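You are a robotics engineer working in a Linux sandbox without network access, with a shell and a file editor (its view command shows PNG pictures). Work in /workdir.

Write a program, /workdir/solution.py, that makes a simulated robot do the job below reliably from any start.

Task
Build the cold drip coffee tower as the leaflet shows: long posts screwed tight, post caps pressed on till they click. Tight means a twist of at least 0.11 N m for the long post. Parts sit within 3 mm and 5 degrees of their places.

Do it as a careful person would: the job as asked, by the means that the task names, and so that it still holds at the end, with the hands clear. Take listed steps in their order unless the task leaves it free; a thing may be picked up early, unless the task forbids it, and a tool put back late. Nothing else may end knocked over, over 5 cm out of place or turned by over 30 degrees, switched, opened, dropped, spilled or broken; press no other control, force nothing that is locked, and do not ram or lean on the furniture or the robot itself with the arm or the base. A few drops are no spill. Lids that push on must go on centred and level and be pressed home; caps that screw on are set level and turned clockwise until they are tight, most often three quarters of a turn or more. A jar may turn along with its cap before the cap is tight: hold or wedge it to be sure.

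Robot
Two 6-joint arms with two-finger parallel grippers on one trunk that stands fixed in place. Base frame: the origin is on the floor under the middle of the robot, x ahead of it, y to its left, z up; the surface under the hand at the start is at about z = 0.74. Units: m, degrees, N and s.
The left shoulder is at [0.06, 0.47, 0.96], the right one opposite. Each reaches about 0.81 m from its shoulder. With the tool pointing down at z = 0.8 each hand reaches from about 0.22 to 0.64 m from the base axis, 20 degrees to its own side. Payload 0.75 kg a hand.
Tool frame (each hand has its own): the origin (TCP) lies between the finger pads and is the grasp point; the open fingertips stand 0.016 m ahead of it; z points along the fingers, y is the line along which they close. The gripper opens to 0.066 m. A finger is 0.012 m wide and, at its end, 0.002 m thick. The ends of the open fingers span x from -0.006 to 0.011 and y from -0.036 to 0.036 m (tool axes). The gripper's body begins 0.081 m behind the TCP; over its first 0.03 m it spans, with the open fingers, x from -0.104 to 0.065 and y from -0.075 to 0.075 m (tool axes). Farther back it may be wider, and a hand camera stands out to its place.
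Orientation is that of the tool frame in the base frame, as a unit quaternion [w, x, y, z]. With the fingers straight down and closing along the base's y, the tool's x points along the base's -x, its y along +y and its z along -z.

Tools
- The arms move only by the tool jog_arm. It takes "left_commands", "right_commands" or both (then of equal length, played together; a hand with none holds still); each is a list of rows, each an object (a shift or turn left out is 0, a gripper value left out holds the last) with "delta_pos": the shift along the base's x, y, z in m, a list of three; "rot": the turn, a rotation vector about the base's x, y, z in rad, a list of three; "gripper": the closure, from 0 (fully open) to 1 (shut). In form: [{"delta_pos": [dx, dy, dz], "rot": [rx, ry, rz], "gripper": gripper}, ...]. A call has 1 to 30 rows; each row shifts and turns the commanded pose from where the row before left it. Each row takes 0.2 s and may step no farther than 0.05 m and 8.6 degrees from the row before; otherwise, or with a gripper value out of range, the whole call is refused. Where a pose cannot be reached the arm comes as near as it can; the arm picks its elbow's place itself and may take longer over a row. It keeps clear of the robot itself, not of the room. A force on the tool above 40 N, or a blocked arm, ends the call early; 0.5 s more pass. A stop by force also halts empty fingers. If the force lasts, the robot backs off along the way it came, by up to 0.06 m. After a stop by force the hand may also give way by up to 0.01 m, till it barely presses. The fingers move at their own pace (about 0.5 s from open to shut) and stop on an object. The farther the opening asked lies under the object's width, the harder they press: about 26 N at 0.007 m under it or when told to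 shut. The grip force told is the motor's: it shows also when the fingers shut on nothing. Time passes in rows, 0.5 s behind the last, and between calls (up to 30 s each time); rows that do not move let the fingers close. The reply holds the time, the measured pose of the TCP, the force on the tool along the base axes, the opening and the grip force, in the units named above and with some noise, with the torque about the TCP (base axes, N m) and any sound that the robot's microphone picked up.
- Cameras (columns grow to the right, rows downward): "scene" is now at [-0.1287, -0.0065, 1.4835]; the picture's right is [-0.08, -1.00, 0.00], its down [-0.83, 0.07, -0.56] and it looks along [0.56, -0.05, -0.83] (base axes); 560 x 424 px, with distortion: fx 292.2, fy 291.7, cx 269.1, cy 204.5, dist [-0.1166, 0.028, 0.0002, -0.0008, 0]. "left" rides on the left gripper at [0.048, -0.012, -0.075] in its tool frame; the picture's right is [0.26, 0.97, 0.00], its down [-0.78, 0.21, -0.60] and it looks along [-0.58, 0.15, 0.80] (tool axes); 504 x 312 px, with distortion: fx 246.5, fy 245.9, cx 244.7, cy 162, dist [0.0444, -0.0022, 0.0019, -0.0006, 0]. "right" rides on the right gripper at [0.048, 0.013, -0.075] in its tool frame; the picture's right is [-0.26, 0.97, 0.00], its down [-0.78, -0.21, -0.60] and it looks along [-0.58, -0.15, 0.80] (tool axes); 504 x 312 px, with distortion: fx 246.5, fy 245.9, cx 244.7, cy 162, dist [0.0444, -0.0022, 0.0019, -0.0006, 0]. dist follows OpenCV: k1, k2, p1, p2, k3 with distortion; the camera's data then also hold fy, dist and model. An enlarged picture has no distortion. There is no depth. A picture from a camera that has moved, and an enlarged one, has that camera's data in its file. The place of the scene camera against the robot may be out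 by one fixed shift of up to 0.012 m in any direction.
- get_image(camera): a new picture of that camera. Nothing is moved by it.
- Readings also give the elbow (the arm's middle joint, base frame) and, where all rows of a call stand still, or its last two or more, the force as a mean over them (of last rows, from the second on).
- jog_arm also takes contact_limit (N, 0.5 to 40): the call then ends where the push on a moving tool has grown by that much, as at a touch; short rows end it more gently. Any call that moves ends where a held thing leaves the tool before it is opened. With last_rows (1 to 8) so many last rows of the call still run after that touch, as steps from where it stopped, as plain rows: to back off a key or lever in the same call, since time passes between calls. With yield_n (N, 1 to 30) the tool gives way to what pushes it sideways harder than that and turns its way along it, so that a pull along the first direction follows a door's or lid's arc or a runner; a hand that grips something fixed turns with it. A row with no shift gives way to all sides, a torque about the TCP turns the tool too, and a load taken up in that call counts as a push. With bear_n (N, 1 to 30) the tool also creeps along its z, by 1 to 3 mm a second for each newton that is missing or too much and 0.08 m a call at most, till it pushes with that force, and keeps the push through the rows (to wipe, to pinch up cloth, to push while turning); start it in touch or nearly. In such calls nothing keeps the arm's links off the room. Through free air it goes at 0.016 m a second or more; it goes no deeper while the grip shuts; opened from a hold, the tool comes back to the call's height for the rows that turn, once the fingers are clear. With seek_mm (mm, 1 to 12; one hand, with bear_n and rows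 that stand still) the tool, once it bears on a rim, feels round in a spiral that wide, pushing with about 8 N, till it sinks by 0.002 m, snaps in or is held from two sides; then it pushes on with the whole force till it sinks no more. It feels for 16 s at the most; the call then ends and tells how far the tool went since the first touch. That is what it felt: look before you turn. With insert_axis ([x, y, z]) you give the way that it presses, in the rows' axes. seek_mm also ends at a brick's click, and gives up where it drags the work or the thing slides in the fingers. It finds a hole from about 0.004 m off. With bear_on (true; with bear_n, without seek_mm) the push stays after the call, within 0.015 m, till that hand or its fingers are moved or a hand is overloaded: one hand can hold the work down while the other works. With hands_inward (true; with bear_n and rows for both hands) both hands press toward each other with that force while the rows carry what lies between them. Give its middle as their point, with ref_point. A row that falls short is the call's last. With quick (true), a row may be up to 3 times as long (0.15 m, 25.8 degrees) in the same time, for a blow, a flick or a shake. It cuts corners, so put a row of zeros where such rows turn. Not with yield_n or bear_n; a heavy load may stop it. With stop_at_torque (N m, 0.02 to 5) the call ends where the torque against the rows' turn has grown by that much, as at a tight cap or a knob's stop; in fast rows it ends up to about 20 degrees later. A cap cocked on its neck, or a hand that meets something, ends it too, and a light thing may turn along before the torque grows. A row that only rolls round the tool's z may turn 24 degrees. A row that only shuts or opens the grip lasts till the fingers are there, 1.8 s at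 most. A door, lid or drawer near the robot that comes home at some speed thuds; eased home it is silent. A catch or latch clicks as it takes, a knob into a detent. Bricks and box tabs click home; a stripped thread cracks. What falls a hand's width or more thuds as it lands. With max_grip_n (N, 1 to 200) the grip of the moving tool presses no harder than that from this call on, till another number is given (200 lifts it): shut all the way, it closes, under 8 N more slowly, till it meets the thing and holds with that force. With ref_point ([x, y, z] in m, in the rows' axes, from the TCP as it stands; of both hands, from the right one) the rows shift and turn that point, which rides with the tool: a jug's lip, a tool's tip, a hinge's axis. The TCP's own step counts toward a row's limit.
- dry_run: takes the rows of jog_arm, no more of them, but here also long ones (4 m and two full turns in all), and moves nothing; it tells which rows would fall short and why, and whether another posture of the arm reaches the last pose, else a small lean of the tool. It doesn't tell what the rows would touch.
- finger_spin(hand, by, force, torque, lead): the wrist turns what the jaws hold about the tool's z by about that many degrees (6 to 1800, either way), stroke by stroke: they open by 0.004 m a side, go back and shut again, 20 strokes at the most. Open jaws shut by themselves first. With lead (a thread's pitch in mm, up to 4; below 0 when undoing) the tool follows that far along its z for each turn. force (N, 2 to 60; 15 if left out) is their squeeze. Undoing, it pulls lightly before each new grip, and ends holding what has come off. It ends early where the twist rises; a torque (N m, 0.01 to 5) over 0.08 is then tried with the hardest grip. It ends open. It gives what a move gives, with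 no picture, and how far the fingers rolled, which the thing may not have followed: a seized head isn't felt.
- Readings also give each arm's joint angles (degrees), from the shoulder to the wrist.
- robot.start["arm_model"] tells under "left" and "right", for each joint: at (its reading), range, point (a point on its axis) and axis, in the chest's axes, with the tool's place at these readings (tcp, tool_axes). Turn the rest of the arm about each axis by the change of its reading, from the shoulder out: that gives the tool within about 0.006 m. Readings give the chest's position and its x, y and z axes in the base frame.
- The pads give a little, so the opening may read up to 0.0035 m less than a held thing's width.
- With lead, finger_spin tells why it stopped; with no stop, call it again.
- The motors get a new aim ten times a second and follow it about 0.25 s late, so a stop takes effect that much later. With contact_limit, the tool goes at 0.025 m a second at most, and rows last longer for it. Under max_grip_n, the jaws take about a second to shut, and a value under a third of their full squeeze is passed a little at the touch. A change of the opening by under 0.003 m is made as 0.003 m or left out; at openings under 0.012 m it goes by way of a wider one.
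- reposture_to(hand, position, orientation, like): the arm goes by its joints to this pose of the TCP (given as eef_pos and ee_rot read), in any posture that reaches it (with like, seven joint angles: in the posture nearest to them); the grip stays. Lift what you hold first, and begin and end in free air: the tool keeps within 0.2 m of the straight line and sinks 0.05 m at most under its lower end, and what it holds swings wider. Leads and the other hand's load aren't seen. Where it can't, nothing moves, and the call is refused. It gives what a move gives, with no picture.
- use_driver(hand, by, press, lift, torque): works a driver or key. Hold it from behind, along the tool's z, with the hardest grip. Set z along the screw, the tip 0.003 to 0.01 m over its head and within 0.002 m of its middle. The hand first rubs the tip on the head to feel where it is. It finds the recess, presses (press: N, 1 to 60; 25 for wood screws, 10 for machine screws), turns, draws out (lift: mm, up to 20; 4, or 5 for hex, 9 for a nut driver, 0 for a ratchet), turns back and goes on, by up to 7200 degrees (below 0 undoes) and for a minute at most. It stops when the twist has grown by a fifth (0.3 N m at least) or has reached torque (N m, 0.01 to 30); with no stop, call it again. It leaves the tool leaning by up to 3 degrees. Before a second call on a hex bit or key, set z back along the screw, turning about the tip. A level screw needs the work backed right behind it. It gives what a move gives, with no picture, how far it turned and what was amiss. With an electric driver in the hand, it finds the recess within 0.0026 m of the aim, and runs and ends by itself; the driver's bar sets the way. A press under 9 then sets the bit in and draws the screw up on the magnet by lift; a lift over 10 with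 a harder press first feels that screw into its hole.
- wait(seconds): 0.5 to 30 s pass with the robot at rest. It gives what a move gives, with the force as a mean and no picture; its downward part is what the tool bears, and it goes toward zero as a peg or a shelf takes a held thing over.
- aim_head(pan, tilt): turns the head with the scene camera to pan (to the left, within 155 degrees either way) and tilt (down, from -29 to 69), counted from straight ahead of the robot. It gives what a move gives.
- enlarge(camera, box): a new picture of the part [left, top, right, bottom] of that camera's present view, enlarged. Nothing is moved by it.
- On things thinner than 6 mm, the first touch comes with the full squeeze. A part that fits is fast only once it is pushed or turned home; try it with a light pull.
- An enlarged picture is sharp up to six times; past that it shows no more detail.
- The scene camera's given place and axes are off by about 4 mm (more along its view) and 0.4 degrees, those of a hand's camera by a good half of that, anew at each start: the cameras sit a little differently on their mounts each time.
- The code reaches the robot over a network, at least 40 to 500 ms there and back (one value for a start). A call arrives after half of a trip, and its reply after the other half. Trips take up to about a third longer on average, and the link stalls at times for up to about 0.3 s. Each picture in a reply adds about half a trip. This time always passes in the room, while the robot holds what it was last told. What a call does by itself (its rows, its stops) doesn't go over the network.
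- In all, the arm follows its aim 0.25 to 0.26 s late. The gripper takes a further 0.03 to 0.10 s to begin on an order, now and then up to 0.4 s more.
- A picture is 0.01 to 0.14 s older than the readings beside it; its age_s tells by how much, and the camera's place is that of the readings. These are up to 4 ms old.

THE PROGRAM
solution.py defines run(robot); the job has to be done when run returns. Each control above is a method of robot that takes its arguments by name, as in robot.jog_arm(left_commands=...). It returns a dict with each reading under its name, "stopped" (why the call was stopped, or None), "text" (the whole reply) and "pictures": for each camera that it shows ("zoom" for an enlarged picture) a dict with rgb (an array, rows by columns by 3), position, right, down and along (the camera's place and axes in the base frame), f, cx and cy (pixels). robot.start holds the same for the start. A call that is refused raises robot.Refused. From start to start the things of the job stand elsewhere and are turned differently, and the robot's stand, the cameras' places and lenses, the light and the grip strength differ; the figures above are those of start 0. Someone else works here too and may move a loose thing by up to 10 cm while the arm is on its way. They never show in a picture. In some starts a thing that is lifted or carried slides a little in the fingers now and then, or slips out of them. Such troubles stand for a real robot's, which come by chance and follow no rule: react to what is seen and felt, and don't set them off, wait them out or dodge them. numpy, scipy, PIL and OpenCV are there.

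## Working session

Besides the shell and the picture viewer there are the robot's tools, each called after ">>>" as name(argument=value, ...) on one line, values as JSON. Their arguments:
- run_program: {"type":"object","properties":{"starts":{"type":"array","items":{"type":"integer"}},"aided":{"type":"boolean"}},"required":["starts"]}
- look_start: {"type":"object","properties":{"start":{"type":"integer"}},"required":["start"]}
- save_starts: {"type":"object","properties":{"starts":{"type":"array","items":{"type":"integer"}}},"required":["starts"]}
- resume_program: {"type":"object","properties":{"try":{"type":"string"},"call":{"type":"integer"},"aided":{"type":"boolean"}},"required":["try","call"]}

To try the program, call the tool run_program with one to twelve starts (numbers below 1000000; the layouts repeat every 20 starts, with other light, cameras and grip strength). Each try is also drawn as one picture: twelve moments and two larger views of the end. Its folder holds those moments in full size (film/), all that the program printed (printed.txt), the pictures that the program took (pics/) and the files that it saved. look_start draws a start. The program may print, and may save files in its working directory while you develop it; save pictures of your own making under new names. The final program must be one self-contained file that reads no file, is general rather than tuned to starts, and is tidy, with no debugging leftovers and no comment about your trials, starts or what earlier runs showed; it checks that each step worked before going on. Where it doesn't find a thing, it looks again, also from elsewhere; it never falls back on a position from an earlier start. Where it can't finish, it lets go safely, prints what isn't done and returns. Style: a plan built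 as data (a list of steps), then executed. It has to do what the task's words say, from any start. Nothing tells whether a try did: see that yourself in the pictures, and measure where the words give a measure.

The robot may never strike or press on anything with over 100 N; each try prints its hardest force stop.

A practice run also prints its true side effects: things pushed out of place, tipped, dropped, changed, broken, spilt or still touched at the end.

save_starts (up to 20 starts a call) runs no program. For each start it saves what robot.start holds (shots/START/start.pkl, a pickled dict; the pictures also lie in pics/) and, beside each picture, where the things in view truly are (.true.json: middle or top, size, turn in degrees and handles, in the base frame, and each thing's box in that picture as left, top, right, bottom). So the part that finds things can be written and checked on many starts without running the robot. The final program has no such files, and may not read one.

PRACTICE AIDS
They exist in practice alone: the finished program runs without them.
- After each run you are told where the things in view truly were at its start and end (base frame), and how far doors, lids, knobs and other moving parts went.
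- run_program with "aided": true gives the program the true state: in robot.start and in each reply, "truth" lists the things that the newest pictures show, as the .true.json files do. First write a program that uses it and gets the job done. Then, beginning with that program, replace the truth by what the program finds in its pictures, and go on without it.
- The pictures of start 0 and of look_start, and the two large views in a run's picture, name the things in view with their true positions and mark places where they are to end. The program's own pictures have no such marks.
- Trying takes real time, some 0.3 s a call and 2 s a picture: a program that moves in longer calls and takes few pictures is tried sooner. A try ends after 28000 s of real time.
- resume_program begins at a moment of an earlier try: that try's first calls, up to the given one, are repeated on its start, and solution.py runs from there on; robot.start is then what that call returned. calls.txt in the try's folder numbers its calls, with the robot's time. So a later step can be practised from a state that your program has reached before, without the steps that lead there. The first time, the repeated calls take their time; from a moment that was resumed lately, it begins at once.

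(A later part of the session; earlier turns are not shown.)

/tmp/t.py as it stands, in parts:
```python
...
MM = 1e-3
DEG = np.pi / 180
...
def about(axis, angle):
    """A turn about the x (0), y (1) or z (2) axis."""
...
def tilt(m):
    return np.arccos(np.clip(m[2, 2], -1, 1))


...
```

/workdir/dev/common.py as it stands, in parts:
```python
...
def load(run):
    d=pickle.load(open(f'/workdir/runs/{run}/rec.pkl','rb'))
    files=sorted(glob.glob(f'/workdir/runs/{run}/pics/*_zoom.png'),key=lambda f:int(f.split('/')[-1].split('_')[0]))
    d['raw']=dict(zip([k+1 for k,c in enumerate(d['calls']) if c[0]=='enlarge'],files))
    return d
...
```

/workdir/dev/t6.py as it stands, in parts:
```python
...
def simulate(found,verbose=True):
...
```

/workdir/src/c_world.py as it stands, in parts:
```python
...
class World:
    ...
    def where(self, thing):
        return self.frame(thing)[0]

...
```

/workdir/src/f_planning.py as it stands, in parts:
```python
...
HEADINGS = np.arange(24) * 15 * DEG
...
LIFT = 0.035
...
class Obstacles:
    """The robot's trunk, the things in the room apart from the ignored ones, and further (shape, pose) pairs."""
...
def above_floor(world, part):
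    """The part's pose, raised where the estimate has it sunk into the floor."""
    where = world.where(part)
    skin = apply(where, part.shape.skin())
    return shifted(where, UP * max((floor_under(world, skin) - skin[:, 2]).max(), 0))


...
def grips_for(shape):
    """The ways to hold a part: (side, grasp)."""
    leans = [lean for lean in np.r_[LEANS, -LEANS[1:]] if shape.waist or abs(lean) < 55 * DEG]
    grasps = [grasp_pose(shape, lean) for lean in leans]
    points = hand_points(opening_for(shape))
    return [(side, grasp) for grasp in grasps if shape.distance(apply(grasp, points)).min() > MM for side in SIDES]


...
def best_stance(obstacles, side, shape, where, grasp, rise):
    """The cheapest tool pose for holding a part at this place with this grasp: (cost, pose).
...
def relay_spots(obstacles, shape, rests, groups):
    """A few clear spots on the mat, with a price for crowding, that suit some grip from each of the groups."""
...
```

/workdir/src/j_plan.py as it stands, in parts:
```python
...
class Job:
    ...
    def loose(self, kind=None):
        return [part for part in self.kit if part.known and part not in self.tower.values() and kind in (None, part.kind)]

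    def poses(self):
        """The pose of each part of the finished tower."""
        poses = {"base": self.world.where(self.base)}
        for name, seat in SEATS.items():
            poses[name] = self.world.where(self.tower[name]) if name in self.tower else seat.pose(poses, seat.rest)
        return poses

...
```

```bash
cd /workdir && cat src/j_plan.py
```

```text
# ---------------------------------------------------------------- the job

UPRIGHT_REACH = 0.578
ATTEMPTS = 6
ELBOW_ROOM = Shape(5, rings=[(0, 70, 5)], tubes=[(0, 0, 70, 0, 5)])


@dataclass(frozen=True)
class Seat:
    """The place of a part of this kind on the named parts of the tower.

    In millimetres from the foot of what carries it: entry is the height of its foot as it begins to go in,
    rest the height at which it comes to rest, home the height once it is made fast, x its place along the base.
    """
    kind: str
    onto: tuple
    entry: float
    rest: float
    home: float = None
    x: float = 0

    def pose(self, poses, height):
        mouths = [apply(poses[name], np.array([self.x, 0, self.entry]) * MM) for name in self.onto]
        along = mouths[0] - mouths[-1] if len(mouths) > 1 else poses["base"][:3, 0]
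        return pose(np.mean(mouths, axis=0) - UP * (self.entry - height) * MM, UP * np.arctan2(along[1], along[0]))


SEATS = {
    "first long post": Seat("long post", ("base",), 34, 25.5, home=22, x=POST_X),
    "second long post": Seat("long post", ("base",), 34, 25.5, home=22, x=-POST_X),
    "carafe": Seat("carafe", ("base",), 22, 17),
    "lower shelf": Seat("shelf", ("first long post", "second long post"), 117, 90),
    "filter cup": Seat("filter cup", ("lower shelf",), 12, -8),
    "stem filter": Seat("stem filter", ("filter cup",), 56, 4.5),
    "first short post": Seat("short post", ("first long post",), 117, 102),
    "second short post": Seat("short post", ("second long post",), 117, 102),
    "upper shelf": Seat("shelf", ("first short post", "second short post"), 92, 70),
    "first cap": Seat("cap", ("first short post",), 92, 84, home=82),
    "second cap": Seat("cap", ("second short post",), 92, 84, home=82),
    "water cup": Seat("water cup", ("upper shelf",), 12, -8),
    "lid": Seat("lid", ("water cup",), 72, 65),
}


class Job:
    """How far the tower has got, and the means to keep track of the parts and to get out of trouble."""

    def __init__(self, robot):
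        self.rig = Rig(robot)
        self.world = self.rig.world
        self.boards = [self.world.add("mat"), self.world.add("leaflet")]
        self.base = self.world.add("base")
        self.kit = [self.world.add(seat.kind) for seat in SEATS.values()]
        self.tower, self.done, self.shunned, self.clicks_before = {"base": self.base}, [], [], {}
        self.calibrated = self.fresh = False

    def loose(self, kind=None):
        return [part for part in self.kit if part.known and part not in self.tower.values() and kind in (None, part.kind)]

    def poses(self):
        """The pose of each part of the finished tower."""
        poses = {"base": self.world.where(self.base)}
        for name, seat in SEATS.items():
            poses[name] = self.world.where(self.tower[name]) if name in self.tower else seat.pose(poses, seat.rest)
        return poses

    def open_seats(self, part):
        """The poses in the tower into which a lost part may have dropped."""
        poses = self.poses()
        return [poses[name] for name, seat in SEATS.items() if seat.kind == part.kind and name not in self.tower
                and all(support in self.tower for support in seat.onto)]

    def survey(self, needed=None):
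        """Brings the places of all parts up to date, unless nothing has been touched since the last time."""
        if not self.fresh:
            self.look_over()
            if self.empty_hands():
                self.look_over()
        if not self.base.found:
            raise Setback("the base is not in sight")
        lost = [part for part in self.kit if not part.found]
        if not self.calibrated:
            for side in SIDES:
                calibrate(self.rig, side, self.base)
            sweep(self.rig, lost, self.open_seats)
            for post in self.loose("long post") + self.loose("short post"):
                self.world.restart(self.world.add("peg"), self.world.where(post), spread(0, 0))
            self.calibrated = True
        if needed and not self.loose(needed):
            sweep(self.rig, [part for part in lost if part.kind == needed][:1], self.open_seats)
            if not self.loose(needed):
                raise Setback(f"no {needed} is in sight")
        self.fresh = True

    def look_over(self):
        """Checks every part in a picture from the head, and searches it for those that are not where they were."""
        rig, world = self.rig, self.world
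        for side in SIDES:
            rig.park(side)
        world.loosen(world.table, spread(0, (0.4, 0.4, 0)))
        if not all(board.found for board in self.boards):
            plain = rig.take("scene")
            for board in self.boards:
                if not board.found:
                    find_board(world, plain, board)
        if not self.boards[0].found:
            raise Setback("the mat is not in sight")
        area = apply(world.where(self.boards[0]), MAT_AREA)
        picture = rig.overview(area)
        fit = observe(world, picture, [board for board in self.boards if board.found]).get(self.boards[1])
        if fit and fit.support < 0.3:
            find_board(world, rig.take("scene"), self.boards[1])
        parts = sorted([self.base] + self.kit, key=lambda part: -part.shape.size)
        for part in parts:
            fit = observe(world, picture, [part]).get(part) if part.known else None
            if fit and not fit.good and part.carrier is world.table:
                trace("DOUBT", part.kind, fit.support, fit.count)
                part.found = find(world, picture, part, area) or not fit.bad
            elif not part.found:
                find(world, picture, part, area, hints=self.open_seats(part))
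        for name in reversed(list(self.tower)[1:]):
            self.check_place(picture, name)
        for attitude, part in product(ATTITUDES, parts):
            if not part.found:
                find(world, picture, part, area, attitude, self.open_seats(part))
        trace("look", rig, picture, [])
        trace("SURVEY", self)

    def check_place(self, picture, name):
        """Strikes a part from the tower, with the steps that put it there, if the picture shows that it is gone."""
        world, part = self.world, self.tower[name]
        for slack in (0, spread(3, 2.5)):
            world.loosen(part, slack)
            fit = observe(world, picture, [part]).get(part)
            if fit is None or not fit.bad:
                return
            trace("DOUBT", name, fit.support, fit.count)
        if not any(name in SEATS[other].onto for other in list(self.tower)[1:]):
            del self.tower[name]
            self.done = [step for step in self.done if step.name != name]
            part.found = False

    def in_the_way(self, shape, where):
        """The loose parts that a thing of this shape would meet at this pose or on its way down to it."""
        return [part for part in self.loose() if any(
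            shape.distance(apply(inverse(shifted(where, UP * rise)) @ self.world.where(part), part.shape.skin())).min() < 4 * MM
            for rise in (0, 0.015, 0.03))]

    def future(self, part):
        """The last seat for a part of this kind, and the (shape, pose) of what is yet to be built before it."""
        poses, names = self.poses(), [name for name in SEATS if name not in self.tower]
        last = max(k for k, name in enumerate(names) if SEATS[name].kind == part.kind)
        return names[last], [(SHAPES[SEATS[name].kind], poses[name]) for name in names[:last]]

    def leg_for(self, part, name, later=None):
        rise = (SEATS[name].entry - SEATS[name].rest + 20) * MM
        return plan_leg(self.world, part, self.poses()[name], rise, self.shunned, later)

    def leg_aside(self, part, keep_clear=()):
        name, later = self.future(part)
        return self.leg_for(part, name, later + list(keep_clear))

    def boxed_in(self, part):
        """Whether the tower will stand in the hand's way by the time that this part is needed."""
        where, obstacles = above_floor(self.world, part), Obstacles(self.world, self.loose(), self.future(part)[1])
        return (norm((where - self.world.where(self.base))[:2, 3]) < 0.2 and tilt(where) < 0.3 and
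                not any(best_stance(obstacles, side, part.shape, where, grasp, LIFT)[0] < 7
                        for side, grasp in grips_for(part.shape) if grasp[2, 2] < -0.7))

    def next_leg(self, name):
        """The next carry towards filling this seat. It may first have to put another part aside."""
        kind, goal = SEATS[name].kind, self.poses()[name]
        blocking = self.in_the_way(SHAPES[kind], goal)
        wanted = [part for part in blocking if part.kind == kind] or self.loose(kind)
        for part in self.loose():
            if part.kind != kind and (part in blocking or self.boxed_in(part)) and (leg := self.leg_aside(part)):
                return leg
        legs = list(filter(None, [self.leg_for(part, name) for part in wanted]))
        if legs:
            return min(legs, key=lambda leg: leg.cost)
        around = ELBOW_ROOM, pose(self.world.where(wanted[0])[:3, 3])
        for part in self.in_the_way(*around):
            if part is not wanted[0] and (leg := self.leg_aside(part, [around])):
                return leg
        raise Setback(f"there is no way to carry the {kind}")

    def take_up(self, leg):
        """Picks up the part for this carry, and sets it down again if the carry ends on the mat."""
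        trace("LEG", self, leg)
        self.fresh = False
        self.shunned.append(leg)
        pick_up(self.rig, leg.side, leg.part, leg.grasp)
        trace("picked", to_twist(inverse(leg.part.local) @ inverse(leg.grasp)) / U, self.world.gap[leg.side], truth_of(self.rig, leg.part))
        if leg.relay:
            set_down(self.rig, leg.side, leg.part, leg.end)
            self.shunned.pop()

    def seated(self, name, part, height):
        """If the part sits in this seat as closely as the task asks, it is entered in the tower."""
        seat, world = SEATS[name], self.world
        wanted, support = seat.pose(self.poses(), height), self.tower[seat.onto[0]]
        off = inverse(wanted) @ world.where(part)
        turn = np.arctan2(off[1, 0], off[0, 0])
        askew = part.shape.slab and abs(np.sin(turn)) > 0.07
        trace("SEATED?", name, off[:3, 3] / MM, round(tilt(off) / DEG, 1), truth_of(self.rig, part))
        if askew or not fits_seat(world.where(part), wanted):
            return False
        world.hand_over(part, support)
        world.tie(part, support, inverse(world.where(support)) @ wanted @ about(2, turn),
                  spread((0.7, 0.7, 90), (0.5, 0.5, 1.5)))
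        self.tower[name] = part
        return True

    def empty_hands(self):
        """Puts down what the hands hold, and tells whether they held anything."""
        held = list(filter(None, map(self.world.held_by, SIDES)))
        for part in held:
            leg = self.leg_aside(part)
            if leg is None:
                raise Setback(f"there is no room to put the {part.kind} down")
            self.shunned.append(leg)
            set_down(self.rig, leg.side, part, leg.end)
            self.shunned.pop()
        return bool(held)

    def recover(self):
        """After a setback: lets go of what is not carried, and draws the hands back from where they were."""
        rig, world = self.rig, self.world
        self.fresh = False
        for side in SIDES:
            relax(rig, side)
            part = world.held_by(side)
            if part and not holds(rig, side, part):
                world.hand_over(part, world.table)
                part.found, part = False, None
            if part is None:
                rig.set_fingers(side, min(max(world.gap[side] + 14 * MM, 0.03), FULL_OPENING))
            hand = world.where(side)
            if Obstacles(world).room_for(hand[None], hand_points(world.gap[side]))[0] < 0.035:
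                with suppress(Setback):
                    away = UP * LIFT if part else -hand[:3, 2] * 0.07
                    rig.slide(side, forward(side, within_reach(side, shifted(hand, away)))[0], step=5 * MM)


def bring_near(job, name, limit=UPRIGHT_REACH + 10 * MM):
    """Draws the base along until a hand that points straight down can reach the place of this long post."""
    world = job.world
    for _ in range(6):
        job.survey()
        stud = world.where(job.base) @ pose(np.array([SEATS[name].x, 0, SEATS[name].home]) * MM)
        side = nearest_arm(stud[:3, 3])
        way = (SHOULDER[side] - stud[:3, 3]) * [1, 1, 0]
        if norm(way) < limit:
            return
        shift = way * (1 - UPRIGHT_REACH / norm(way))
        swept = [(job.base.shape, shifted(world.where(job.base), shift * share)) for share in (0.5, 1, 1.3)]
        legs = filter(None, (job.leg_aside(part, swept) for thing in swept for part in job.in_the_way(*thing)))
        if leg := next(legs, None):
            job.take_up(leg)
            continue
        handle = job.tower.get(name, job.base)
        piece = (SHAPES["peg"], stud) if handle is job.base else (handle.shape, shifted(stud, -UP * 0.035))
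        job.fresh = False
        drag(job.rig, side, job.base, handle, grasp_among(world, side, handle, *piece, LEANS[2:5]), shift)
    raise Setback("the base does not come within reach")


def put_on(job, name):
    """Fetches a part and lowers it into its seat."""
    rig, seat = job.rig, SEATS[name]
    for _ in range(7):
        job.survey(seat.kind)
        if any(support not in job.tower for support in seat.onto):
            raise Setback("the tower has lost a part")
        if any(job.seated(name, part, seat.rest) for part in job.loose(seat.kind)):
            return
        leg = job.next_leg(name)
        turn = inverse(job.poses()[name]) @ leg.end
        job.clicks_before[name] = rig.clicks
        job.take_up(leg)
        if not leg.relay:
            break
    else:
        raise Setback(f"the {seat.kind} does not get to where it can be used")
    part, supports = leg.part, [job.base] + [job.tower[support] for support in seat.onto if support != "base"]
    lower_into(rig, leg.side, part, lambda: job.poses()[name] @ turn, (seat.entry - seat.rest) * MM, supports)
    let_go(rig, leg.side, part, supports[-1])
    if rig.sees(leg.side, part, supports) is False or not job.seated(name, part, seat.rest):
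        job.world.hand_over(part, job.world.table)
        raise Setback(f"the {seat.kind} does not sit in its place")


def screw_tight(job, name):
    post = job.tower[name]
    place = job.world.where(post)[:3, 3]
    if norm((place - SHOULDER[nearest_arm(place)])[:2]) > UPRIGHT_REACH + 19 * MM:
        bring_near(job, name)
    job.fresh = False
    screw_in(job.rig, post, job.base)
    if not job.seated(name, post, SEATS[name].home):
        raise Setback("the post is stiff, but not down on the base")


def press_home(job, name):
    cap = job.tower[name]
    job.fresh = False
    if job.rig.clicks == job.clicks_before.setdefault(name, job.rig.clicks):
        press_on(job.rig, cap, job.base, (4, 7, 10, 13, 16, 18, 20, 22, 24, 26))
    if job.rig.clicks == job.clicks_before[name] or not job.seated(name, cap, SEATS[name].home):
        raise Setback("the cap has not clicked home")


def inspect(job, _):
    """With the hands clear, checks that every part is still in its place."""
    job.fresh = False
    job.survey()
    if len(job.tower) <= len(SEATS):
        raise Setback("the tower has lost a part")


class Step(NamedTuple):
    action: Callable
    name: str

    def __str__(self):
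        return f"{self.action.__name__.replace('_', ' ')}: {self.name}"


PLAN = [
    Step(bring_near, "first long post"),
    Step(put_on, "first long post"),
    Step(screw_tight, "first long post"),
    Step(bring_near, "second long post"),
    Step(put_on, "second long post"),
    Step(screw_tight, "second long post"),
    Step(put_on, "carafe"),
    Step(put_on, "lower shelf"),
    Step(put_on, "filter cup"),
    Step(put_on, "stem filter"),
    Step(put_on, "first short post"),
    Step(put_on, "second short post"),
    Step(put_on, "upper shelf"),
    Step(put_on, "first cap"),
    Step(press_home, "first cap"),
    Step(put_on, "second cap"),
    Step(press_home, "second cap"),
    Step(put_on, "water cup"),
    Step(put_on, "lid"),
    Step(inspect, "tower"),
]


def run(robot):
    job, setbacks = Job(robot), Counter()
    while to_do := [step for step in PLAN if step not in job.done]:
        step = to_do[0]
        trace("STEP", job, step)
        try:
            if setbacks[step]:
                job.survey()
            if step == next(step for step in PLAN if step not in job.done):
                step.action(job, step.name)
                job.done.append(step)
        except (Setback, robot.Refused) as setback:
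            print(f"{step}: {setback}")
            trace("SETBACK", step, setback)
            setbacks[step] += 1
            job.recover()
            if setbacks[step] == ATTEMPTS:
                break
    for wind_up in (job.empty_hands, *[partial(job.rig.park, side) for side in SIDES]):
        with suppress(Setback):
            wind_up()
    print("Not done: " + "; ".join(map(str, to_do)) if to_do else "The tower is built.")
```

```bash
cd /workdir && cat src/g_motion.py src/h_skills.py
```

```text
# ---------------------------------------------------------------- driving the robot

STIFFNESS = np.array([130.0, 190.0, 190.0, 45.0, 90.0, 40.0])
STIR = 0.06 * DEG


def joint_lead(side, q, ways):
    """How far the joints' commands must lead them when they last moved these ways (-1 to 1)."""
    reach = norm((links(side, q)[2] - SHOULDER[side])[:2])
    friction = np.array([0.07, 1.4 * reach, 0.38, 0.16, 0.2, 0.04])
    return (ways * friction + [0, -1.2 * reach, 0.3, 0, -0.8, 0]) * DEG


def levers(side, q, point):
    """How each joint moves a point of the tool frame, one row a joint."""
    tool, twists = forward(side, q)
    return twists[3:].T + np.cross(twists[:3].T, apply(tool, point))


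def read_pose(reply, side):
    w, *axis = reply[side + "_ee_rot"]
    angle = 2 * np.arctan2(norm(axis), w)
    return pose(reply[side + "_eef_pos"], np.array(axis) / norm(axis) * angle)


def read_joints(reply, side):
    angles = np.array(reply[side + "_joint angles"])[[0, 1, 3, 4, 5, 6]] * DEG
    return angles * ([-1, 1, 1, -1, 1, -1] if side == "left" else 1)


class Rig:
    """The robot and what it knows. aim is each arm's commanded pose, ways how each joint last moved."""

    def __init__(self, robot):
        self.robot, self.world = robot, World()
        self.lenses, self.clicks = robot.start["pictures"], 0
        self.note(robot.start)
        self.mount = {side: inverse(self.world.reading[side]) @ camera_pose(self.lenses[side]) for side in SIDES}
        self.ways = {side: np.zeros(6) for side in SIDES}
        self.aim = {}
        for side in SIDES:
            self.rest_aim(side)
        robot.aim_head(pan=0, tilt=54)
        self.scene_pose = self.take("scene").given

    def note(self, reply):
        for side in SIDES:
            self.world.note_arm(side, read_pose(reply, side), read_joints(reply, side), reply[side + "_finger_gap"])
        self.reply = reply
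        self.clicks += any(sound in str(reply.get("heard")) for sound in ("snap", "click"))
        return reply

    def send(self, side, aims, closure=None, **options):
        """Plays commanded poses, one a row. Gives why the robot stopped early, or None."""
        rows = []
        for aim in aims:
            last = self.aim[side]
            shift, turn = aim[:3, 3] - last[:3, 3], rotation_vector(aim[:3, :3] @ last[:3, :3].T)
            count = int(max(norm(shift) / 0.049, norm(turn) / (8.5 * DEG))) + 1
            rows += [{"delta_pos": (shift / count).tolist(), "rot": (turn / count).tolist()} for _ in range(count)]
            self.aim[side] = aim
        if closure is not None:
            rows[0]["gripper"] = closure
        return self.jog(side, rows, **options)

    def jog(self, side, rows, **options):
        for first in range(0, len(rows), 30):
            reply = self.note(self.robot.jog_arm(**{side + "_commands": rows[first:first + 30]}, **options))
            trouble = reply["stopped"] or next((key for key in reply if "out of reach" in key), None)
            if trouble:
                self.rest_aim(side)
                return trouble
        return None

    def rest_aim(self, side):
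        """Takes the arm to be at rest and free, so that its command is its reading plus the friction lag."""
        self.aim[side] = self.command(side, joints_for(side, self.world.reading[side]))

    def command(self, side, q):
        return forward(side, q + joint_lead(side, q, self.ways[side]))[0]

    def follow(self, side, path, free=True):
        """Moves through joint angles, leading each joint by its friction so that it ends where it should."""
        at = joints_for(side, self.world.reading[side])
        aims = []
        for q in path:
            moves = abs(q - at) > STIR
            self.ways[side] = np.where(moves, np.sign(q - at), self.ways[side])
            at = np.where(moves, q, at)
            aims.append(self.command(side, q))
        stopped = self.send(side, aims + aims[-1:])
        trace("follow", self, side, path)
        if free:
            self.rest_aim(side)
        if stopped:
            raise Setback(f"the {side} arm was stopped: {stopped}")

    def angles(self, side, tool):
        """The joint readings at which the tool truly has this pose."""
        q = joints_for(side, self.world.reading_for(side, tool))
        if q[2] < ELBOW_OFFSET + 3 * DEG or abs(q[5]) > 174.5 * DEG:
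            raise Setback(f"a pose is out of reach of the {side} arm")
        return q

    def travel(self, side, tool):
        """Goes to a tool pose by a way that is clear of all known things."""
        *path, goal = plan_path(self.world, side, self.angles(side, tool))
        self.follow(side, path[1:] + [path[-1] + (goal - path[-1]) * share for share in (0.55, 0.85, 1)])

    def slide(self, side, tool, step=10 * MM, free=True):
        """Goes to a tool pose along a straight line."""
        start = self.world.where(side)
        away = to_twist(inverse(start) @ tool)
        count = int(max(norm(away[3:]) / step, norm(away[:3]) / (4 * DEG))) + 1
        self.follow(side, [self.angles(side, between(start, tool, (k + 1) / count)) for k in range(count)], free)

    def home_in(self, side, tool, point=np.zeros(3), sideways=0.5 * MM, upright=1.5 * MM, tries=4):
        """Corrects the tool's pose until a point of the tool frame is this near to where it should be."""
        for _ in range(tries):
            off = apply(self.world.where(side), point) - apply(tool, point)
            if norm(off[:2]) < sideways and abs(off[2]) < upright:
                return
            self.slide(side, tool)

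    def push(self, side, force, point=np.zeros(3), rows=2):
        """Makes a point of the tool frame, which touches something, push on it with this force."""
        q = joints_for(side, self.world.reading[side])
        bend = levers(side, q, point) @ force / STIFFNESS
        self.ways[side] = np.where(abs(bend) > STIR / 2, np.sign(bend), 0)
        last, aim = self.aim[side], self.command(side, q + bend)
        return self.send(side, [between(last, aim, (k + 1) / rows) for k in range(rows)])

    def roll(self, side, angle, step, **options):
        """Turns the last joint alone, to this angle."""
        start = self.aim[side]
        turn = angle - joints_for(side, start)[5]
        count = int(abs(turn) / step) + 1
        row = {"rot": (start[:3, 2] * turn / count).tolist()}
        self.aim[side] = start @ about(2, turn)
        return self.jog(side, [row] * count, **options)

    def twist_felt(self, side):
        """The torque that opposes the roll of the tool, with the joint's friction in it."""
        return -self.world.reading[side][:3, 2] @ self.reply[side + "_torque"]

    def set_fingers(self, side, gap):
        if abs(self.world.gap[side] - gap) > 2.5 * MM:
            self.send(side, [self.aim[side]] * 2, closure=float(1 - gap / FULL_OPENING))
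        return self.world.gap[side]

    def park(self, side):
        tool = tool_at(SHOULDER[side] + [0.25, 0, 0.15])
        if norm(self.world.where(side)[:3, 3] - tool[:3, 3]) > 0.04:
            self.travel(side, tool)

    def camera_now(self, camera):
        if camera == "scene":
            return self.scene_pose @ from_twist(self.world.state[self.world.camera_error[camera]])
        return self.world.where(camera) @ self.mount[camera]

    def take(self, camera, middle=0, zoom=1):
        """An enlarged picture around a pixel of the camera's plain view."""
        size = np.array(PICTURE_SIZE[camera])
        corner = np.clip(middle - size / zoom / 2, 0, size - size / zoom)
        box = [int(round(v)) for v in np.r_[corner, corner + size / zoom]]
        data = self.robot.enlarge(camera=camera, box=box)["pictures"]["zoom"]
        self.world.renew(self.world.shake[camera], spread(0.04, 0.1))
        return Picture(camera, data["rgb"], camera_pose(data), data["f"], (data["cx"], data["cy"]))

    def plain_pixels(self, camera, points):
        lens = self.lenses[camera]
        seen = apply(inverse(self.camera_now(camera)), points)
        rays = np.clip(seen[:, :2] / np.maximum(seen[:, 2:], 0.01), -1.2, 1.2)
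        square = (rays ** 2).sum(axis=1, keepdims=True)
        k1, k2 = lens.get("dist", (0, 0))[:2]
        return lens["f"] * rays * (1 + k1 * square + k2 * square ** 2) + [lens["cx"], lens["cy"]]

    def overview(self, corners):
        """One sharp picture of the area between these corners, put together from enlarged pictures."""
        focal, tile = 1400.0, np.array([520, 380])
        seen = apply(inverse(self.scene_pose), corners)
        rays = seen[:, :2] / seen[:, 2:]
        counts = np.round(np.ptp(rays, axis=0) * focal / tile + 0.2).astype(int)
        centre = counts * tile / 2 - focal * (rays.min(axis=0) + rays.max(axis=0)) / 2
        size = tuple((counts * tile).tolist())
        rgb, painted = np.zeros((*size[::-1], 3), np.float32), np.zeros(size[::-1], bool)
        for middle in tile * (np.array(list(np.ndindex(*counts))) + 0.5):
            point = apply(self.camera_now("scene"), np.r_[(middle - centre) / focal, 1])
            piece = self.take("scene", self.plain_pixels("scene", point[None])[0], focal / self.lenses["scene"]["f"])
            scale = focal / piece.focal
            onto = np.c_[np.eye(2) * scale, centre - scale * piece.centre]
            layer = cv2.warpAffine(piece.rgb + np.float32(1), onto, size, flags=cv2.INTER_CUBIC,
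                                   borderMode=cv2.BORDER_REPLICATE).clip(1)
            inside = cv2.warpAffine(np.ones(piece.rgb.shape[:2], np.float32), onto, size) > 0.999
            if (inside & painted).any():
                layer *= np.median(rgb[inside & painted] / layer[inside & painted], axis=0)
            rgb[~painted] = layer[~painted]
            painted |= inside
        return Picture("scene", rgb, self.scene_pose, focal, centre)

    def close_up(self, camera, subjects, border):
        """A picture framed on these parts."""
        size = np.array(PICTURE_SIZE[camera])
        points = np.vstack([apply(self.world.where(part), part.shape.skin()) for part in subjects])
        pixels = np.clip(self.plain_pixels(camera, points), 0, size)
        low, high = pixels.min(axis=0), pixels.max(axis=0)
        zoom = np.clip((size / (high - low + 2 * border)).min(), *((4.5, 6) if camera == "scene" else (1, 2.5)))
        return self.take(camera, (low + high) / 2, zoom)

    def sees(self, side, part, supports=(), border=30):
        """Looks at a part, and at those that are to bear it, from the head and from the hand.

        True if it is where it should be, False if it is not, None if too little of it shows to tell."""
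        world, subjects = self.world, [part, *supports]
        far = self.close_up("scene", subjects, border)
        from_far = observe(world, far, [subject for subject in subjects if subject.carrier != side])
        trace("look", self, far, subjects)
        if supports and supports[0] in from_far and from_far[supports[0]].bad:
            raise Setback(f"the {supports[0].kind} is not where it was")
        near = self.close_up(side, subjects, border)
        from_near = observe(world, near, [other for other in world.parts if other.shape.tint], part)
        trace("look", self, near, subjects)
        if part.carrier == side:
            from_far = observe(world, far, [part])
            trace("look", self, far, subjects)
        fits = [fits[part] for fits in (from_far, from_near) if part in fits]
        return True if any(fit.good for fit in fits) else False if any(fit.bad for fit in fits) else None


# ---------------------------------------------------------------- skills

TIGHT = 0.125
GENTLE_PUSH = 3.0


def nearest_arm(point):
    return min(SIDES, key=lambda side: norm(point - SHOULDER[side]))


def aim_camera(rig, side, point, lean, roll):
    """Brings the hand to where its camera sees the point above the fingertips. False if there is no room."""
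    heading = np.arctan2(*(point - SHOULDER[side])[1::-1])
    tool = tool_at(np.zeros(3), heading, lean * DEG) @ about(2, roll * DEG)
    tool = shifted(tool, point - apply(tool @ rig.mount[side], np.array([0, -0.1, 0.24])))
    if strain(side, tool) > 6 or Obstacles(rig.world).room_for(tool[None], hand_points(FULL_OPENING))[0] < 0.025:
        return False
    rig.park(OTHER[side])
    rig.travel(side, tool)
    return True


def calibrate(rig, side, base):
    """Looks at the parts from several sides, which shows the errors of the arm and of its camera."""
    world = rig.world
    large = [part for part in world.parts if part.shape.tint and part.shape.size > 0.035]
    large.sort(key=lambda part: norm(world.where(part)[:3, 3] - world.where(base)[:3, 3]))
    for lean, roll in ((10, 0), (30, 0), (15, 70), (30, 160), (15, -70), (-10, 0)):
        for part in large:
            if aim_camera(rig, side, apply(world.where(part), part.shape.middle), lean, roll):
                rig.sees(side, part, border=45)
                break


def sweep(rig, lost, hints):
    """Looks for lost parts with the hands' cameras, all over the mat and around it."""
    world = rig.world
    mat = world.where(world.of_kind("mat")[0])
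    for point in apply(mat, np.array([[x, y, 0.008] for x in (0, 0.2, -0.2, 0.42, -0.42) for y in (0.12, -0.07)])):
        side = nearest_arm(point)
        for views in (((30, 160), (30, -160), (40, 90), (40, -90)), ((20, 80), (20, -80), (10, 0))):
            if all(part.found for part in lost):
                return
            if any(aim_camera(rig, side, point, *view) for view in views):
                picture = rig.take(side, rig.plain_pixels(side, point[None])[0], 1.45)
                observe(world, picture, [part for part in world.parts if part.shape.tint])
                for attitude, part in product(ATTITUDES, lost):
                    if not part.found:
                        find(world, picture, part, apply(mat, MAT_AREA), attitude, hints(part))
                trace("look", rig, picture, lost)
                break


def holds(rig, side, part):
    return -5 < rig.world.gap[side] / MM - part.shape.grip[1] < 2.5


def close_on(rig, side, part):
    rig.set_fingers(side, 0)
    if not holds(rig, side, part):
        raise Setback(f"the fingers did not close on the {part.kind}")


def reach_for(rig, side, part, grasp):
    """Brings the open fingers round the part, checking on the way that it is still there."""
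    world = rig.world
    planned, back = world.where(part), stand_off(part.shape)

    def tool(distance):
        return world.where(part) @ grasp @ pose(-UP * distance)

    def check(seen):
        if not seen or norm((world.where(part) - planned)[:3, 3]) > 0.018:
            raise Setback(f"the {part.kind} is not where it was")

    rig.park(OTHER[side])
    rig.travel(side, tool(back))
    rig.set_fingers(side, opening_for(part.shape))
    check(rig.sees(side, part))
    rig.slide(side, tool(back - 10 * MM))
    rig.slide(side, tool(7 * MM))
    check(rig.sees(side, part) is not False)
    rig.slide(side, tool(0), step=2 * MM)


def pick_up(rig, side, part, grasp):
    world = rig.world
    reach_for(rig, side, part, grasp)
    rig.home_in(side, world.where(part) @ grasp, sideways=0.8 * MM, upright=1.2 * MM, tries=2)
    close_on(rig, side, part)
    world.hand_over(part, side)
    world.loosen(part, grip_spread(part, (0.7, 0.3, 1), (0.3, 1, 0.3)))
    rig.sees(side, part)
    hand = world.where(side)
    rig.slide(side, shifted(hand, UP * 14 * MM), step=3 * MM)
    rig.slide(side, shifted(hand, UP * LIFT))
    check_hold(rig, side, part)


def check_hold(rig, side, part, supports=()):
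    """Makes sure that the part is still in the hand, and finds how it sits there."""
    if not holds(rig, side, part):
        raise Setback(f"the {part.kind} has slipped out")
    if not rig.sees(side, part, supports):
        rig.world.loosen(part, grip_spread(part, (1, 12, 1), (5, 0.3, 8)))
        if not rig.sees(side, part, supports):
            raise Setback(f"the {part.kind} does not show in the hand")


def wiggle(rig, side, tool, radius):
    """Pushes the held part gently down and feels around a tool pose in a spiral, by the waist and the wrist."""
    q = rig.angles(side, tool)
    moves = levers(side, q, rig.world.held_by(side).local[:3, 3])
    q = q + moves @ (-UP * GENTLE_PUSH) / STIFFNESS
    path = []
    for k in range(1, 25):
        offset = radius * min(0.25 + k / 20, 1) * np.array([np.cos(k * np.pi / 4), np.sin(k * np.pi / 4)])
        path.append(q.copy())
        path[-1][[0, 4]] += np.linalg.lstsq(moves[[0, 4], :2].T, offset, rcond=0.2)[0]
    rig.follow(side, path + [q], free=False)


def fits_seat(where, seat):
    """Whether a part at this pose sits in the seat as closely as the task asks."""
    off = inverse(seat) @ where
    return norm(off[:2, 3]) < 3 * MM and abs(off[2, 3]) < 3 * MM and tilt(off) < 5 * DEG


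def lower_into(rig, side, part, seat, depth, supports):
    """Lowers the held part into its seat. seat() is its pose there, depth how far it goes in."""
    world = rig.world

    def tool(height):
        return shifted(seat(), UP * height) @ inverse(part.local)

    def height():
        return (world.where(part) - seat())[2, 3]

    def sinks_to(stage):
        rig.slide(side, tool(stage), step=2 * MM, free=False)
        trace("stage", round(stage / MM), to_twist(inverse(seat()) @ world.where(part)) / U)
        enough = min(stage + 8 * MM, depth - 3 * MM) if stage > 0 else 1.8 * MM
        for radius in (2.5 * MM, 4.5 * MM):
            if height() > enough:
                wiggle(rig, side, tool(height()), radius)
                trace("wiggled", to_twist(inverse(seat()) @ world.where(part)) / U)
                enough = depth - 3 * MM if stage > 0 else 2.5 * MM
        return height() < enough

    rig.travel(side, tool(depth + 20 * MM))
    check_hold(rig, side, part, supports)
    for _ in range(3):
        rig.slide(side, tool(depth + 9 * MM), step=3 * MM)
        check_hold(rig, side, part, supports)
        for above in (6, 3):
            rig.slide(side, tool(depth + above * MM), step=2 * MM)
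        rig.home_in(side, tool(depth + 2.5 * MM), part.local[:3, 3], upright=2.5 * MM, tries=3)
        trace("aligned", to_twist(inverse(seat()) @ world.where(part)) / U)
        down = all(map(sinks_to, [depth - sunk for sunk in (8 * MM, 20 * MM, 40 * MM) if sunk < depth] + [-5 * MM]))
        world.jostle()
        if down:
            relax(rig, side)
            rig.sees(side, part, supports)
            trace("down", to_twist(inverse(seat()) @ world.where(part)) / U)
            if fits_seat(world.where(part), seat()):
                return
        rig.slide(side, shifted(world.where(side), UP * (depth + 6 * MM - height())), step=3 * MM)
    raise Setback(f"the {part.kind} does not go into its place")


def set_down(rig, side, part, where):
    """Puts the held part on the mat and takes the hand away."""
    world = rig.world

    def tool(height):
        return shifted(where, UP * height) @ inverse(part.local)

    rig.travel(side, tool(LIFT))
    rig.sees(side, part)
    rig.slide(side, tool(8 * MM), step=5 * MM)
    rig.slide(side, tool(-3 * MM), step=2 * MM, free=False)
    if (world.where(part) - where)[2, 3] > 3 * MM:
        raise Setback(f"the {part.kind} does not come down on the mat")
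    let_go(rig, side, part, world.table)
    world.tie(part, None, where, level_spread(part.shape, where, (0.5, 0.5, 90), (90, 90, 0.7)))
    rig.sees(side, part)


def relax(rig, side):
    """Takes the push off the arm, so that it stays where it is when the fingers open."""
    rig.ways[side][:] = 0
    rig.send(side, [rig.command(side, joints_for(side, rig.world.reading[side]))])


def release(rig, side, part):
    relax(rig, side)
    rig.set_fingers(side, opening_for(part.shape))
    rig.rest_aim(side)


def back_off(rig, side, distance):
    rig.slide(side, rig.world.where(side) @ pose(-UP * distance))


def let_go(rig, side, part, carrier):
    """Leaves the held part on its new carrier and draws the hand back."""
    relax(rig, side)
    rig.world.hand_over(part, carrier)
    rig.world.loosen(part, level_spread(part.shape, rig.world.where(part), 1.5, (1.2, 1.2, 2.2)))
    release(rig, side, part)
    back_off(rig, side, stand_off(part.shape))


def grasp_among(world, side, part, shape, where, leans):
    """The best grasp, in the part's frame, on a piece of it that has this shape and pose."""
    obstacles = Obstacles(world, [part])
    cost, tool = min((best_stance(obstacles, side, shape, where, grasp_pose(shape, lean), 0) for lean in leans),
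                     key=lambda stance: stance[0])
    if cost == np.inf:
        raise Setback(f"the {part.kind} cannot be reached")
    return inverse(world.where(part)) @ tool


def drag(rig, side, base, handle, grasp, shift):
    """Draws the base along the mat by a stud or a post."""
    world = rig.world
    reach_for(rig, side, handle, grasp)
    rig.home_in(side, world.where(handle) @ grasp, sideways=0.8 * MM, upright=1.2 * MM, tries=2)
    close_on(rig, side, handle)
    start, way, moved = world.where(side), shift / norm(shift), np.zeros(3)
    world.loosen(base, level_spread(base.shape, base.local, (0, 0, 6), (10, 10, 0)))
    for ahead in np.arange(8 * MM, norm(shift) + 35 * MM, 8 * MM):
        if moved @ way > norm(shift) - 3 * MM or ahead - moved @ way > 35 * MM:
            break
        rig.slide(side, shifted(start, way * ahead), step=2 * MM, free=False)
        base.local = shifted(base.local, -moved)
        moved = (world.where(side) - start)[:3, 3] * [1, 1, 0]
        base.local = shifted(base.local, moved)
        trace("drag", ahead / MM, moved / MM, rig.reply[side + "_wrist_force"], world.gap[side])
    release(rig, side, handle)
    back_off(rig, side, stand_off(handle.shape))


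def screw_in(rig, post, base):
    """Turns the post with the wrist, stroke by stroke, until its thread holds more than the torque asked for."""
    world = rig.world
    side = nearest_arm(world.where(post)[:3, 3])
    grasp = grasp_among(world, side, post, post.shape, world.where(post), LEANS[:4])
    reach_for(rig, side, post, grasp)

    def upright():
        on_axis = pose(apply(world.where(post), UP * 0.062)) @ about(1, np.pi)
        return on_axis @ about(2, rotation_vector(inverse(on_axis) @ world.where(side))[2])

    def mean_twist(step):
        felt = []
        for _ in range(5):
            rig.roll(side, joints_for(side, rig.aim[side])[5] + step, 8 * DEG)
            felt.append(rig.twist_felt(side))
        trace("felt", np.round(felt, 2))
        return np.mean(felt[1:])

    rig.slide(side, upright())
    first_roll, friction, tight = world.joints[side][5], None, False
    for _ in range(8):
        rig.roll(side, -166 * DEG, 23 * DEG)
        friction = mean_twist(1.2 * DEG) if friction is None else friction
        if not rig.sees(side, post, [base]):
            raise Setback("the post is out of sight")
        trace("stroke", to_twist(inverse(upright()) @ world.where(side)) / U, to_twist(post.local)[3:] / MM, norm((world.where(post)[:3, 3] - SHOULDER[side])[:2]))
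        rig.home_in(side, upright(), sideways=0.6 * MM, upright=3 * MM, tries=3)
        close_on(rig, side, post)
        rig.push(side, -UP * GENTLE_PUSH)
        if rig.roll(side, 135 * DEG, 11 * DEG, stop_at_torque=0.1):
            rig.push(side, -UP * GENTLE_PUSH)
            tight = mean_twist(6 * DEG) - friction > TIGHT
        release(rig, side, post)
        world.loosen(post, spread((0.3, 0.3, 0), (0.2, 0.2, 1)))
        if tight:
            break
    rig.roll(side, first_roll, 23 * DEG)
    rig.slide(side, world.where(post) @ grasp)
    back_off(rig, side, stand_off(post.shape))
    rig.sees(side, post, [base])
    if not tight:
        raise Setback("the post does not get tight")


def press_on(rig, part, base, forces):
    """Presses on the top of a part with shut fingers, harder and harder, and stops at a click."""
    world = rig.world
    obstacles, points = Obstacles(world, [part]), hand_points(0)

    def tip(lean):
        return np.array([6 * MM * np.sign(lean), 0, 16 * MM])

    def tool(heading, lean, height):
        return tool_at(apply(world.where(part), UP * (part.shape.height * MM + height)), heading, lean) @ pose(-tip(lean))

    options = []
    for side, heading, lean in product(SIDES, HEADINGS, LEANS[:6]):
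        tools = np.array([tool(heading, lean, height) for height in (0, 0.03)])
        cost = strain(side, tools).mean() + (lean / (30 * DEG)) ** 2
        if cost < np.inf and obstacles.room_for(tools, points).min() > 8 * MM:
            options.append((cost, side, heading, lean))
    if not options:
        raise Setback(f"the {part.kind} cannot be reached for pressing")
    _, side, heading, lean = min(options)
    rig.park(OTHER[side])
    rig.travel(side, tool(heading, lean, 0.03))
    if rig.sees(side, part, [base]) is False:
        raise Setback(f"the {part.kind} is not where it was")
    rig.set_fingers(side, 0)
    for height in (0.012, 0.005):
        rig.slide(side, tool(heading, lean, height), step=3 * MM)
    rig.home_in(side, tool(heading, lean, 0.003), tip(lean), sideways=0.8 * MM, upright=2.5 * MM, tries=3)
    clicks = rig.clicks
    rig.slide(side, tool(heading, lean, -0.002), step=2 * MM, free=False)
    off = np.zeros(3)
    for force in forces:
        stopped = rig.push(side, -UP * force - off * [1, 1, 0] / MM, tip(lean), rows=3)
        off = apply(world.where(side), tip(lean)) - apply(tool(heading, lean, 0), tip(lean))
        trace("press", force, round(lean / DEG), (apply(world.where(side), tip(lean)) - apply(world.where(part), UP * part.shape.height * MM)) / MM, rig.reply[side + "_wrist_force"], truth_of(rig, part))
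        if stopped or rig.clicks > clicks or norm(off[:2]) > 3.5 * MM:
            break
    rig.push(side, np.zeros(3), tip(lean), rows=4)
    rig.slide(side, shifted(world.where(side), UP * 0.03), step=5 * MM)
    rig.set_fingers(side, opening_for(part.shape))
    world.loosen(part, spread(1, (0.5, 0.5, 3)))
    world.jostle()
    rig.sees(side, part, [base, part.carrier])
```

```bash
cd /workdir && timeout 500 python3 dev/t6.py 7
```

```text
7 13s DRAG 44 lean 20|longpo l c3.3 l40 |RELAY longpo l c6.7 l20 [0.59 0.08]>[0.39 0.01]t0|longpo r c0.1 l10 |carafe r c0.0 l0 |shelf r c0.1 l0 |RELAY filter l c7.6 l10 [0.52 0.15]>[0.49 0.09]t0|filter r c2.6 l40 |stemfi r c7.7 l40 |shortp r c0.2 l10 |shortp r c0.0 l0 |FAIL upper shelf: there is no way to carry the shelf
```

```bash
cd /workdir && cat > dev/t12.py <<'EOF'
exec(open('/workdir/dev/t6.py').read().split("if __name__")[0])
import types
keep={}
_f=fake_job
def fake_job(found):
    keep['job']=_f(found); return keep['job']
out,t=simulate(pickle.load(open(f'/workdir/dev/found{sys.argv[1]}.pkl','rb')))
job=keep['job']; w=job.world
print(out[-1])
for p in w.parts:
    if p.known: W=w.where(p); print(p.kind,np.round(W[:3,3],3),round(np.arctan2(W[1,0],W[0,0])/DEG),round(tilt(W)/DEG))
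p=job.loose('shelf')[0]; shape=p.shape
now=Obstacles(w,[p]); goal=job.poses()['upper shelf']
for side,g in grips_for(shape):
    lean=np.arctan2(g[0,2],-g[2,2])/DEG
    print(side,round(lean),'take %.1f'%best_stance(now,side,shape,above_floor(w,p),g,LIFT)[0],'put %.1f'%best_stance(now,side,shape,goal,g,42*MM)[0])
EOF
timeout 500 python3 dev/t12.py 7
```

```text
FAIL upper shelf: there is no way to carry the shelf
mat [ 0.49 -0.09  0.74] -92 0
leaflet [ 0.73 -0.13  0.87] -88 61
base [ 0.48 -0.15  0.75] 87 0
long post [ 0.48 -0.22  0.77] -63 0
long post [ 0.48 -0.08  0.77] 12 0
carafe [ 0.48 -0.15  0.77] -18 0
shelf [ 0.48 -0.15  0.86] 87 0
filter cup [ 0.48 -0.15  0.85] 12 0
stem filter [ 0.48 -0.15  0.86] -48 0
short post [ 0.48 -0.22  0.87] 12 0
short post [ 0.48 -0.08  0.87] 12 0
shelf [0.58 0.29 0.74] 1 10
cap [ 0.35 -0.04  0.75] 0 1
cap [0.42 0.06 0.75] 0 0
water cup [ 0.36 -0.4   0.75] 0 0
lid [ 0.47 -0.35  0.75] 0 0
peg [0.59 0.08 0.75] 0 0
peg [0.59 0.14 0.75] 0 0
peg [ 0.58 -0.26  0.75] 0 0
peg [ 0.58 -0.32  0.75] 0 0
left 0 take 0.3 put inf
right 0 take inf put 0.2
left 10 take 1.1 put inf
right 10 take inf put 0.1
left 20 take 2.0 put inf
right 20 take inf put 0.4
left 30 take 4.4 put inf
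right 30 take inf put 0.8
left 40 take inf put inf
right 40 take inf put 1.5
left 50 take inf put inf
right 50 take inf put 2.4
left -10 take 1.6 put inf
right -10 take inf put 1.0
left -20 take 4.5 put inf
right -20 take inf put 1.1
left -30 take 6.2 put inf
right -30 take inf put 1.3
left -40 take inf put inf
right -40 take inf put 1.7
left -50 take inf put inf
right -50 take inf put 2.4
```

```bash
cd /workdir && cat >> dev/t12.py <<'EOF'
grips=grips_for(shape)
takes=[best_stance(now,s,shape,above_floor(w,p),g,LIFT)[0] for s,g in grips]; puts=[best_stance(now,s,shape,goal,g,42*MM)[0] for s,g in grips]
groups=[[g for g,c in zip(grips,cs) if c<np.inf] for cs in (takes,puts)]
for spot,cr in relay_spots(now,shape,[about(2,a) for a in HEADINGS[:12:2]],groups):
    print(np.round(spot[:3,3],3),round(np.arctan2(spot[1,0],spot[0,0])/DEG),round(cr,1),[min(best_stance(now,s,shape,spot,g,LIFT)[0] for s,g in gr) for gr in groups])
EOF
timeout 500 python3 dev/t12.py 7 | tail -14; cat src/c_world.py
```

```text
right -10 take inf put 1.0
left -20 take 4.5 put inf
right -20 take inf put 1.1
left -30 take 6.2 put inf
right -30 take inf put 1.3
left -40 take inf put inf
right -40 take inf put 1.7
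left -50 take inf put inf
right -50 take inf put 2.4
[0.47 0.01 0.75] 0 1.8 [inf, inf]
[0.49 0.07 0.75] 60 1.0 [np.float64(0.8210281095087324), inf]
[0.47 0.07 0.75] 90 2.3 [inf, inf]
[0.51 0.01 0.75] 0 1.4 [inf, inf]
[0.51 0.09 0.75] 60 1.7 [np.float64(1.0271304259113818), inf]

# ---------------------------------------------------------------- what is known of the robot and the parts

JOINT_ERROR = np.r_[1.0, 1.0, 1.0, 2.5, 2.5, 2.5, 1.5, 1.5, 3.0, 3.0] * DEG
JOINT_DRIFT = np.r_[0.03, 0.03, 0.04, 0.08, 0.08, 0.08, 0, 0, 0, 0] * DEG


class World:
    """A Kalman filter over the errors of the arms and cameras and the poses of all parts.

    Each arm has an offset for every joint and a sag under gravity for four of them. Poses come with their
    slope: the twist, in the base frame, that each entry of the state gives them.
    """

    def __init__(self):
        self.state, self.cov = np.zeros(0), np.zeros((0, 0))
        self.stock = []
        self.arm_error = {side: self.extend(np.diag(JOINT_ERROR ** 2)) for side in SIDES}
        self.camera_error = {side: self.extend(spread(0.3, 2)) for side in SIDES}
        self.camera_error["scene"] = self.extend(spread(0.5, 9))
        self.shake = {camera: self.extend(spread(0, 0)) for camera in self.camera_error}
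        self.table = Part("table", np.eye(4), None, self.extend(spread((0.1, 0.1, 0), (0, 0, 1.5))), found=True)
        self.reading, self.joints, self.gap = {}, {}, {}

    @property
    def parts(self):
        return [part for part in self.stock if part.known]

    def extend(self, cov):
        slot = slice(len(self.state), len(self.state) + len(cov))
        self.state = np.pad(self.state, (0, len(cov)))
        self.cov = np.pad(self.cov, (0, len(cov)))
        self.cov[slot, slot] = cov
        return slot

    def renew(self, slot, cov):
        self.state[slot] = self.cov[slot] = self.cov[:, slot] = 0
        self.cov[slot, slot] = cov

    def add(self, kind):
        self.stock.append(Part(kind, np.eye(4), self.table, self.extend(spread(0, 0))))
        return self.stock[-1]

    def restart(self, part, where, cov):
        """Forgets what was known of the part and puts it on the table anew."""
        part.local, part.carrier, part.found = inverse(self.table.local) @ where, self.table, True
        self.renew(part.slot, cov)

    def loosen(self, part, cov):
        self.cov[part.slot, part.slot] += cov

    def jostle(self):
        """Allows for the play in the tower, whose parts may shift a little whenever it is touched."""
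        for part in self.parts:
            if part.carrier not in (*SIDES, self.table) and part.kind != "long post":
                self.loosen(part, spread(0.3, (0.6, 0.6, 0.1)))

    def note_arm(self, side, reading, joints, gap):
        if side in self.joints:
            slot = self.arm_error[side]
            self.cov[slot, slot] += np.diag(JOINT_DRIFT ** 2) * min(norm(joints - self.joints[side]) / (30 * DEG), 2)
        self.reading[side], self.joints[side], self.gap[side] = reading, joints, gap

    def correction(self, side, q):
        """What turns the read pose of a hand into its true pose at these joint angles, and its slope."""
        tool, twists = forward(side, q)
        weight_at = tool[:3, 3] - 0.11 * tool[:3, 2]
        levers = twists[5] + twists[0] * weight_at[1] - twists[1] * weight_at[0]
        terms = np.c_[np.eye(6), np.diag(levers)[:, 1:5]]
        slot = self.arm_error[side]
        true_tool, twists = forward(side, q + terms @ self.state[slot])
        slope = np.zeros((6, len(self.state)))
        slope[:, slot] = twists @ terms
        return true_tool @ inverse(tool), slope

    def reading_for(self, side, tool):
        """What the arm reads when its tool truly has this pose."""
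        reading = tool
        for _ in range(4):
            reading = inverse(self.correction(side, joints_for(side, reading))[0]) @ tool
        return reading

    def frame(self, thing):
        """The pose and slope of a part, a hand or (None) the room."""
        if thing is None:
            return np.eye(4), np.zeros((6, len(self.state)))
        if thing in SIDES:
            fix, slope = self.correction(thing, self.joints[thing])
            return fix @ self.reading[thing], slope
        outer, slope = self.frame(thing.carrier)
        where = outer @ thing.local
        slope[:, thing.slot] += adjoint(where)
        return where, slope

    def where(self, thing):
        return self.frame(thing)[0]

    def camera(self, picture):
        """The pose and slope of the camera that took the picture."""
        fix, slope = self.frame(None)
        if picture.camera in SIDES:
            fix, slope = self.correction(picture.camera, self.joints[picture.camera])
        where = fix @ picture.given
        for slot in (self.camera_error[picture.camera], self.shake[picture.camera]):
            where = where @ from_twist(self.state[slot])
            slope[:, slot] += adjoint(where)
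        return where, slope

    def relative(self, part, frame):
        """The part's pose in another frame, and its slope as a twist in the part's own frame."""
        where, slope = self.frame(part)
        return inverse(frame[0]) @ where, adjoint(inverse(where)) @ (slope - frame[1])

    def learn(self, slope, information, pull, noise=0):
        """Takes in a measurement of slope @ state, given by its information matrix and vector."""
        cross = self.cov @ slope.T
        gain = cross @ np.linalg.inv(np.eye(len(slope)) + information @ (slope @ cross + noise))
        self.state += gain @ pull
        self.cov -= gain @ information @ cross.T
        self.cov = (self.cov + self.cov.T) / 2
        for part in self.stock + [self.table]:
            part.local = part.local @ from_twist(self.state[part.slot])
            self.state[part.slot] = 0

    def tie(self, part, thing, wanted, cov):
        """Takes in that the part lies at the wanted pose in the thing's frame."""
        now, slope = self.relative(part, self.frame(thing))
        information = np.linalg.inv(cov)
        self.learn(slope, information, information @ to_twist(inverse(now) @ wanted))

    def hand_over(self, part, carrier):
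        """From now on the part moves with this carrier."""
        local, slope = self.relative(part, self.frame(carrier))
        change = np.eye(len(self.state))
        change[part.slot] = slope
        self.cov = change @ self.cov @ change.T
        part.local, part.carrier = local, carrier

    def held_by(self, side):
        return next((part for part in self.parts if part.carrier == side), None)

    def of_kind(self, kind):
        return [part for part in self.parts if part.kind == kind]
```

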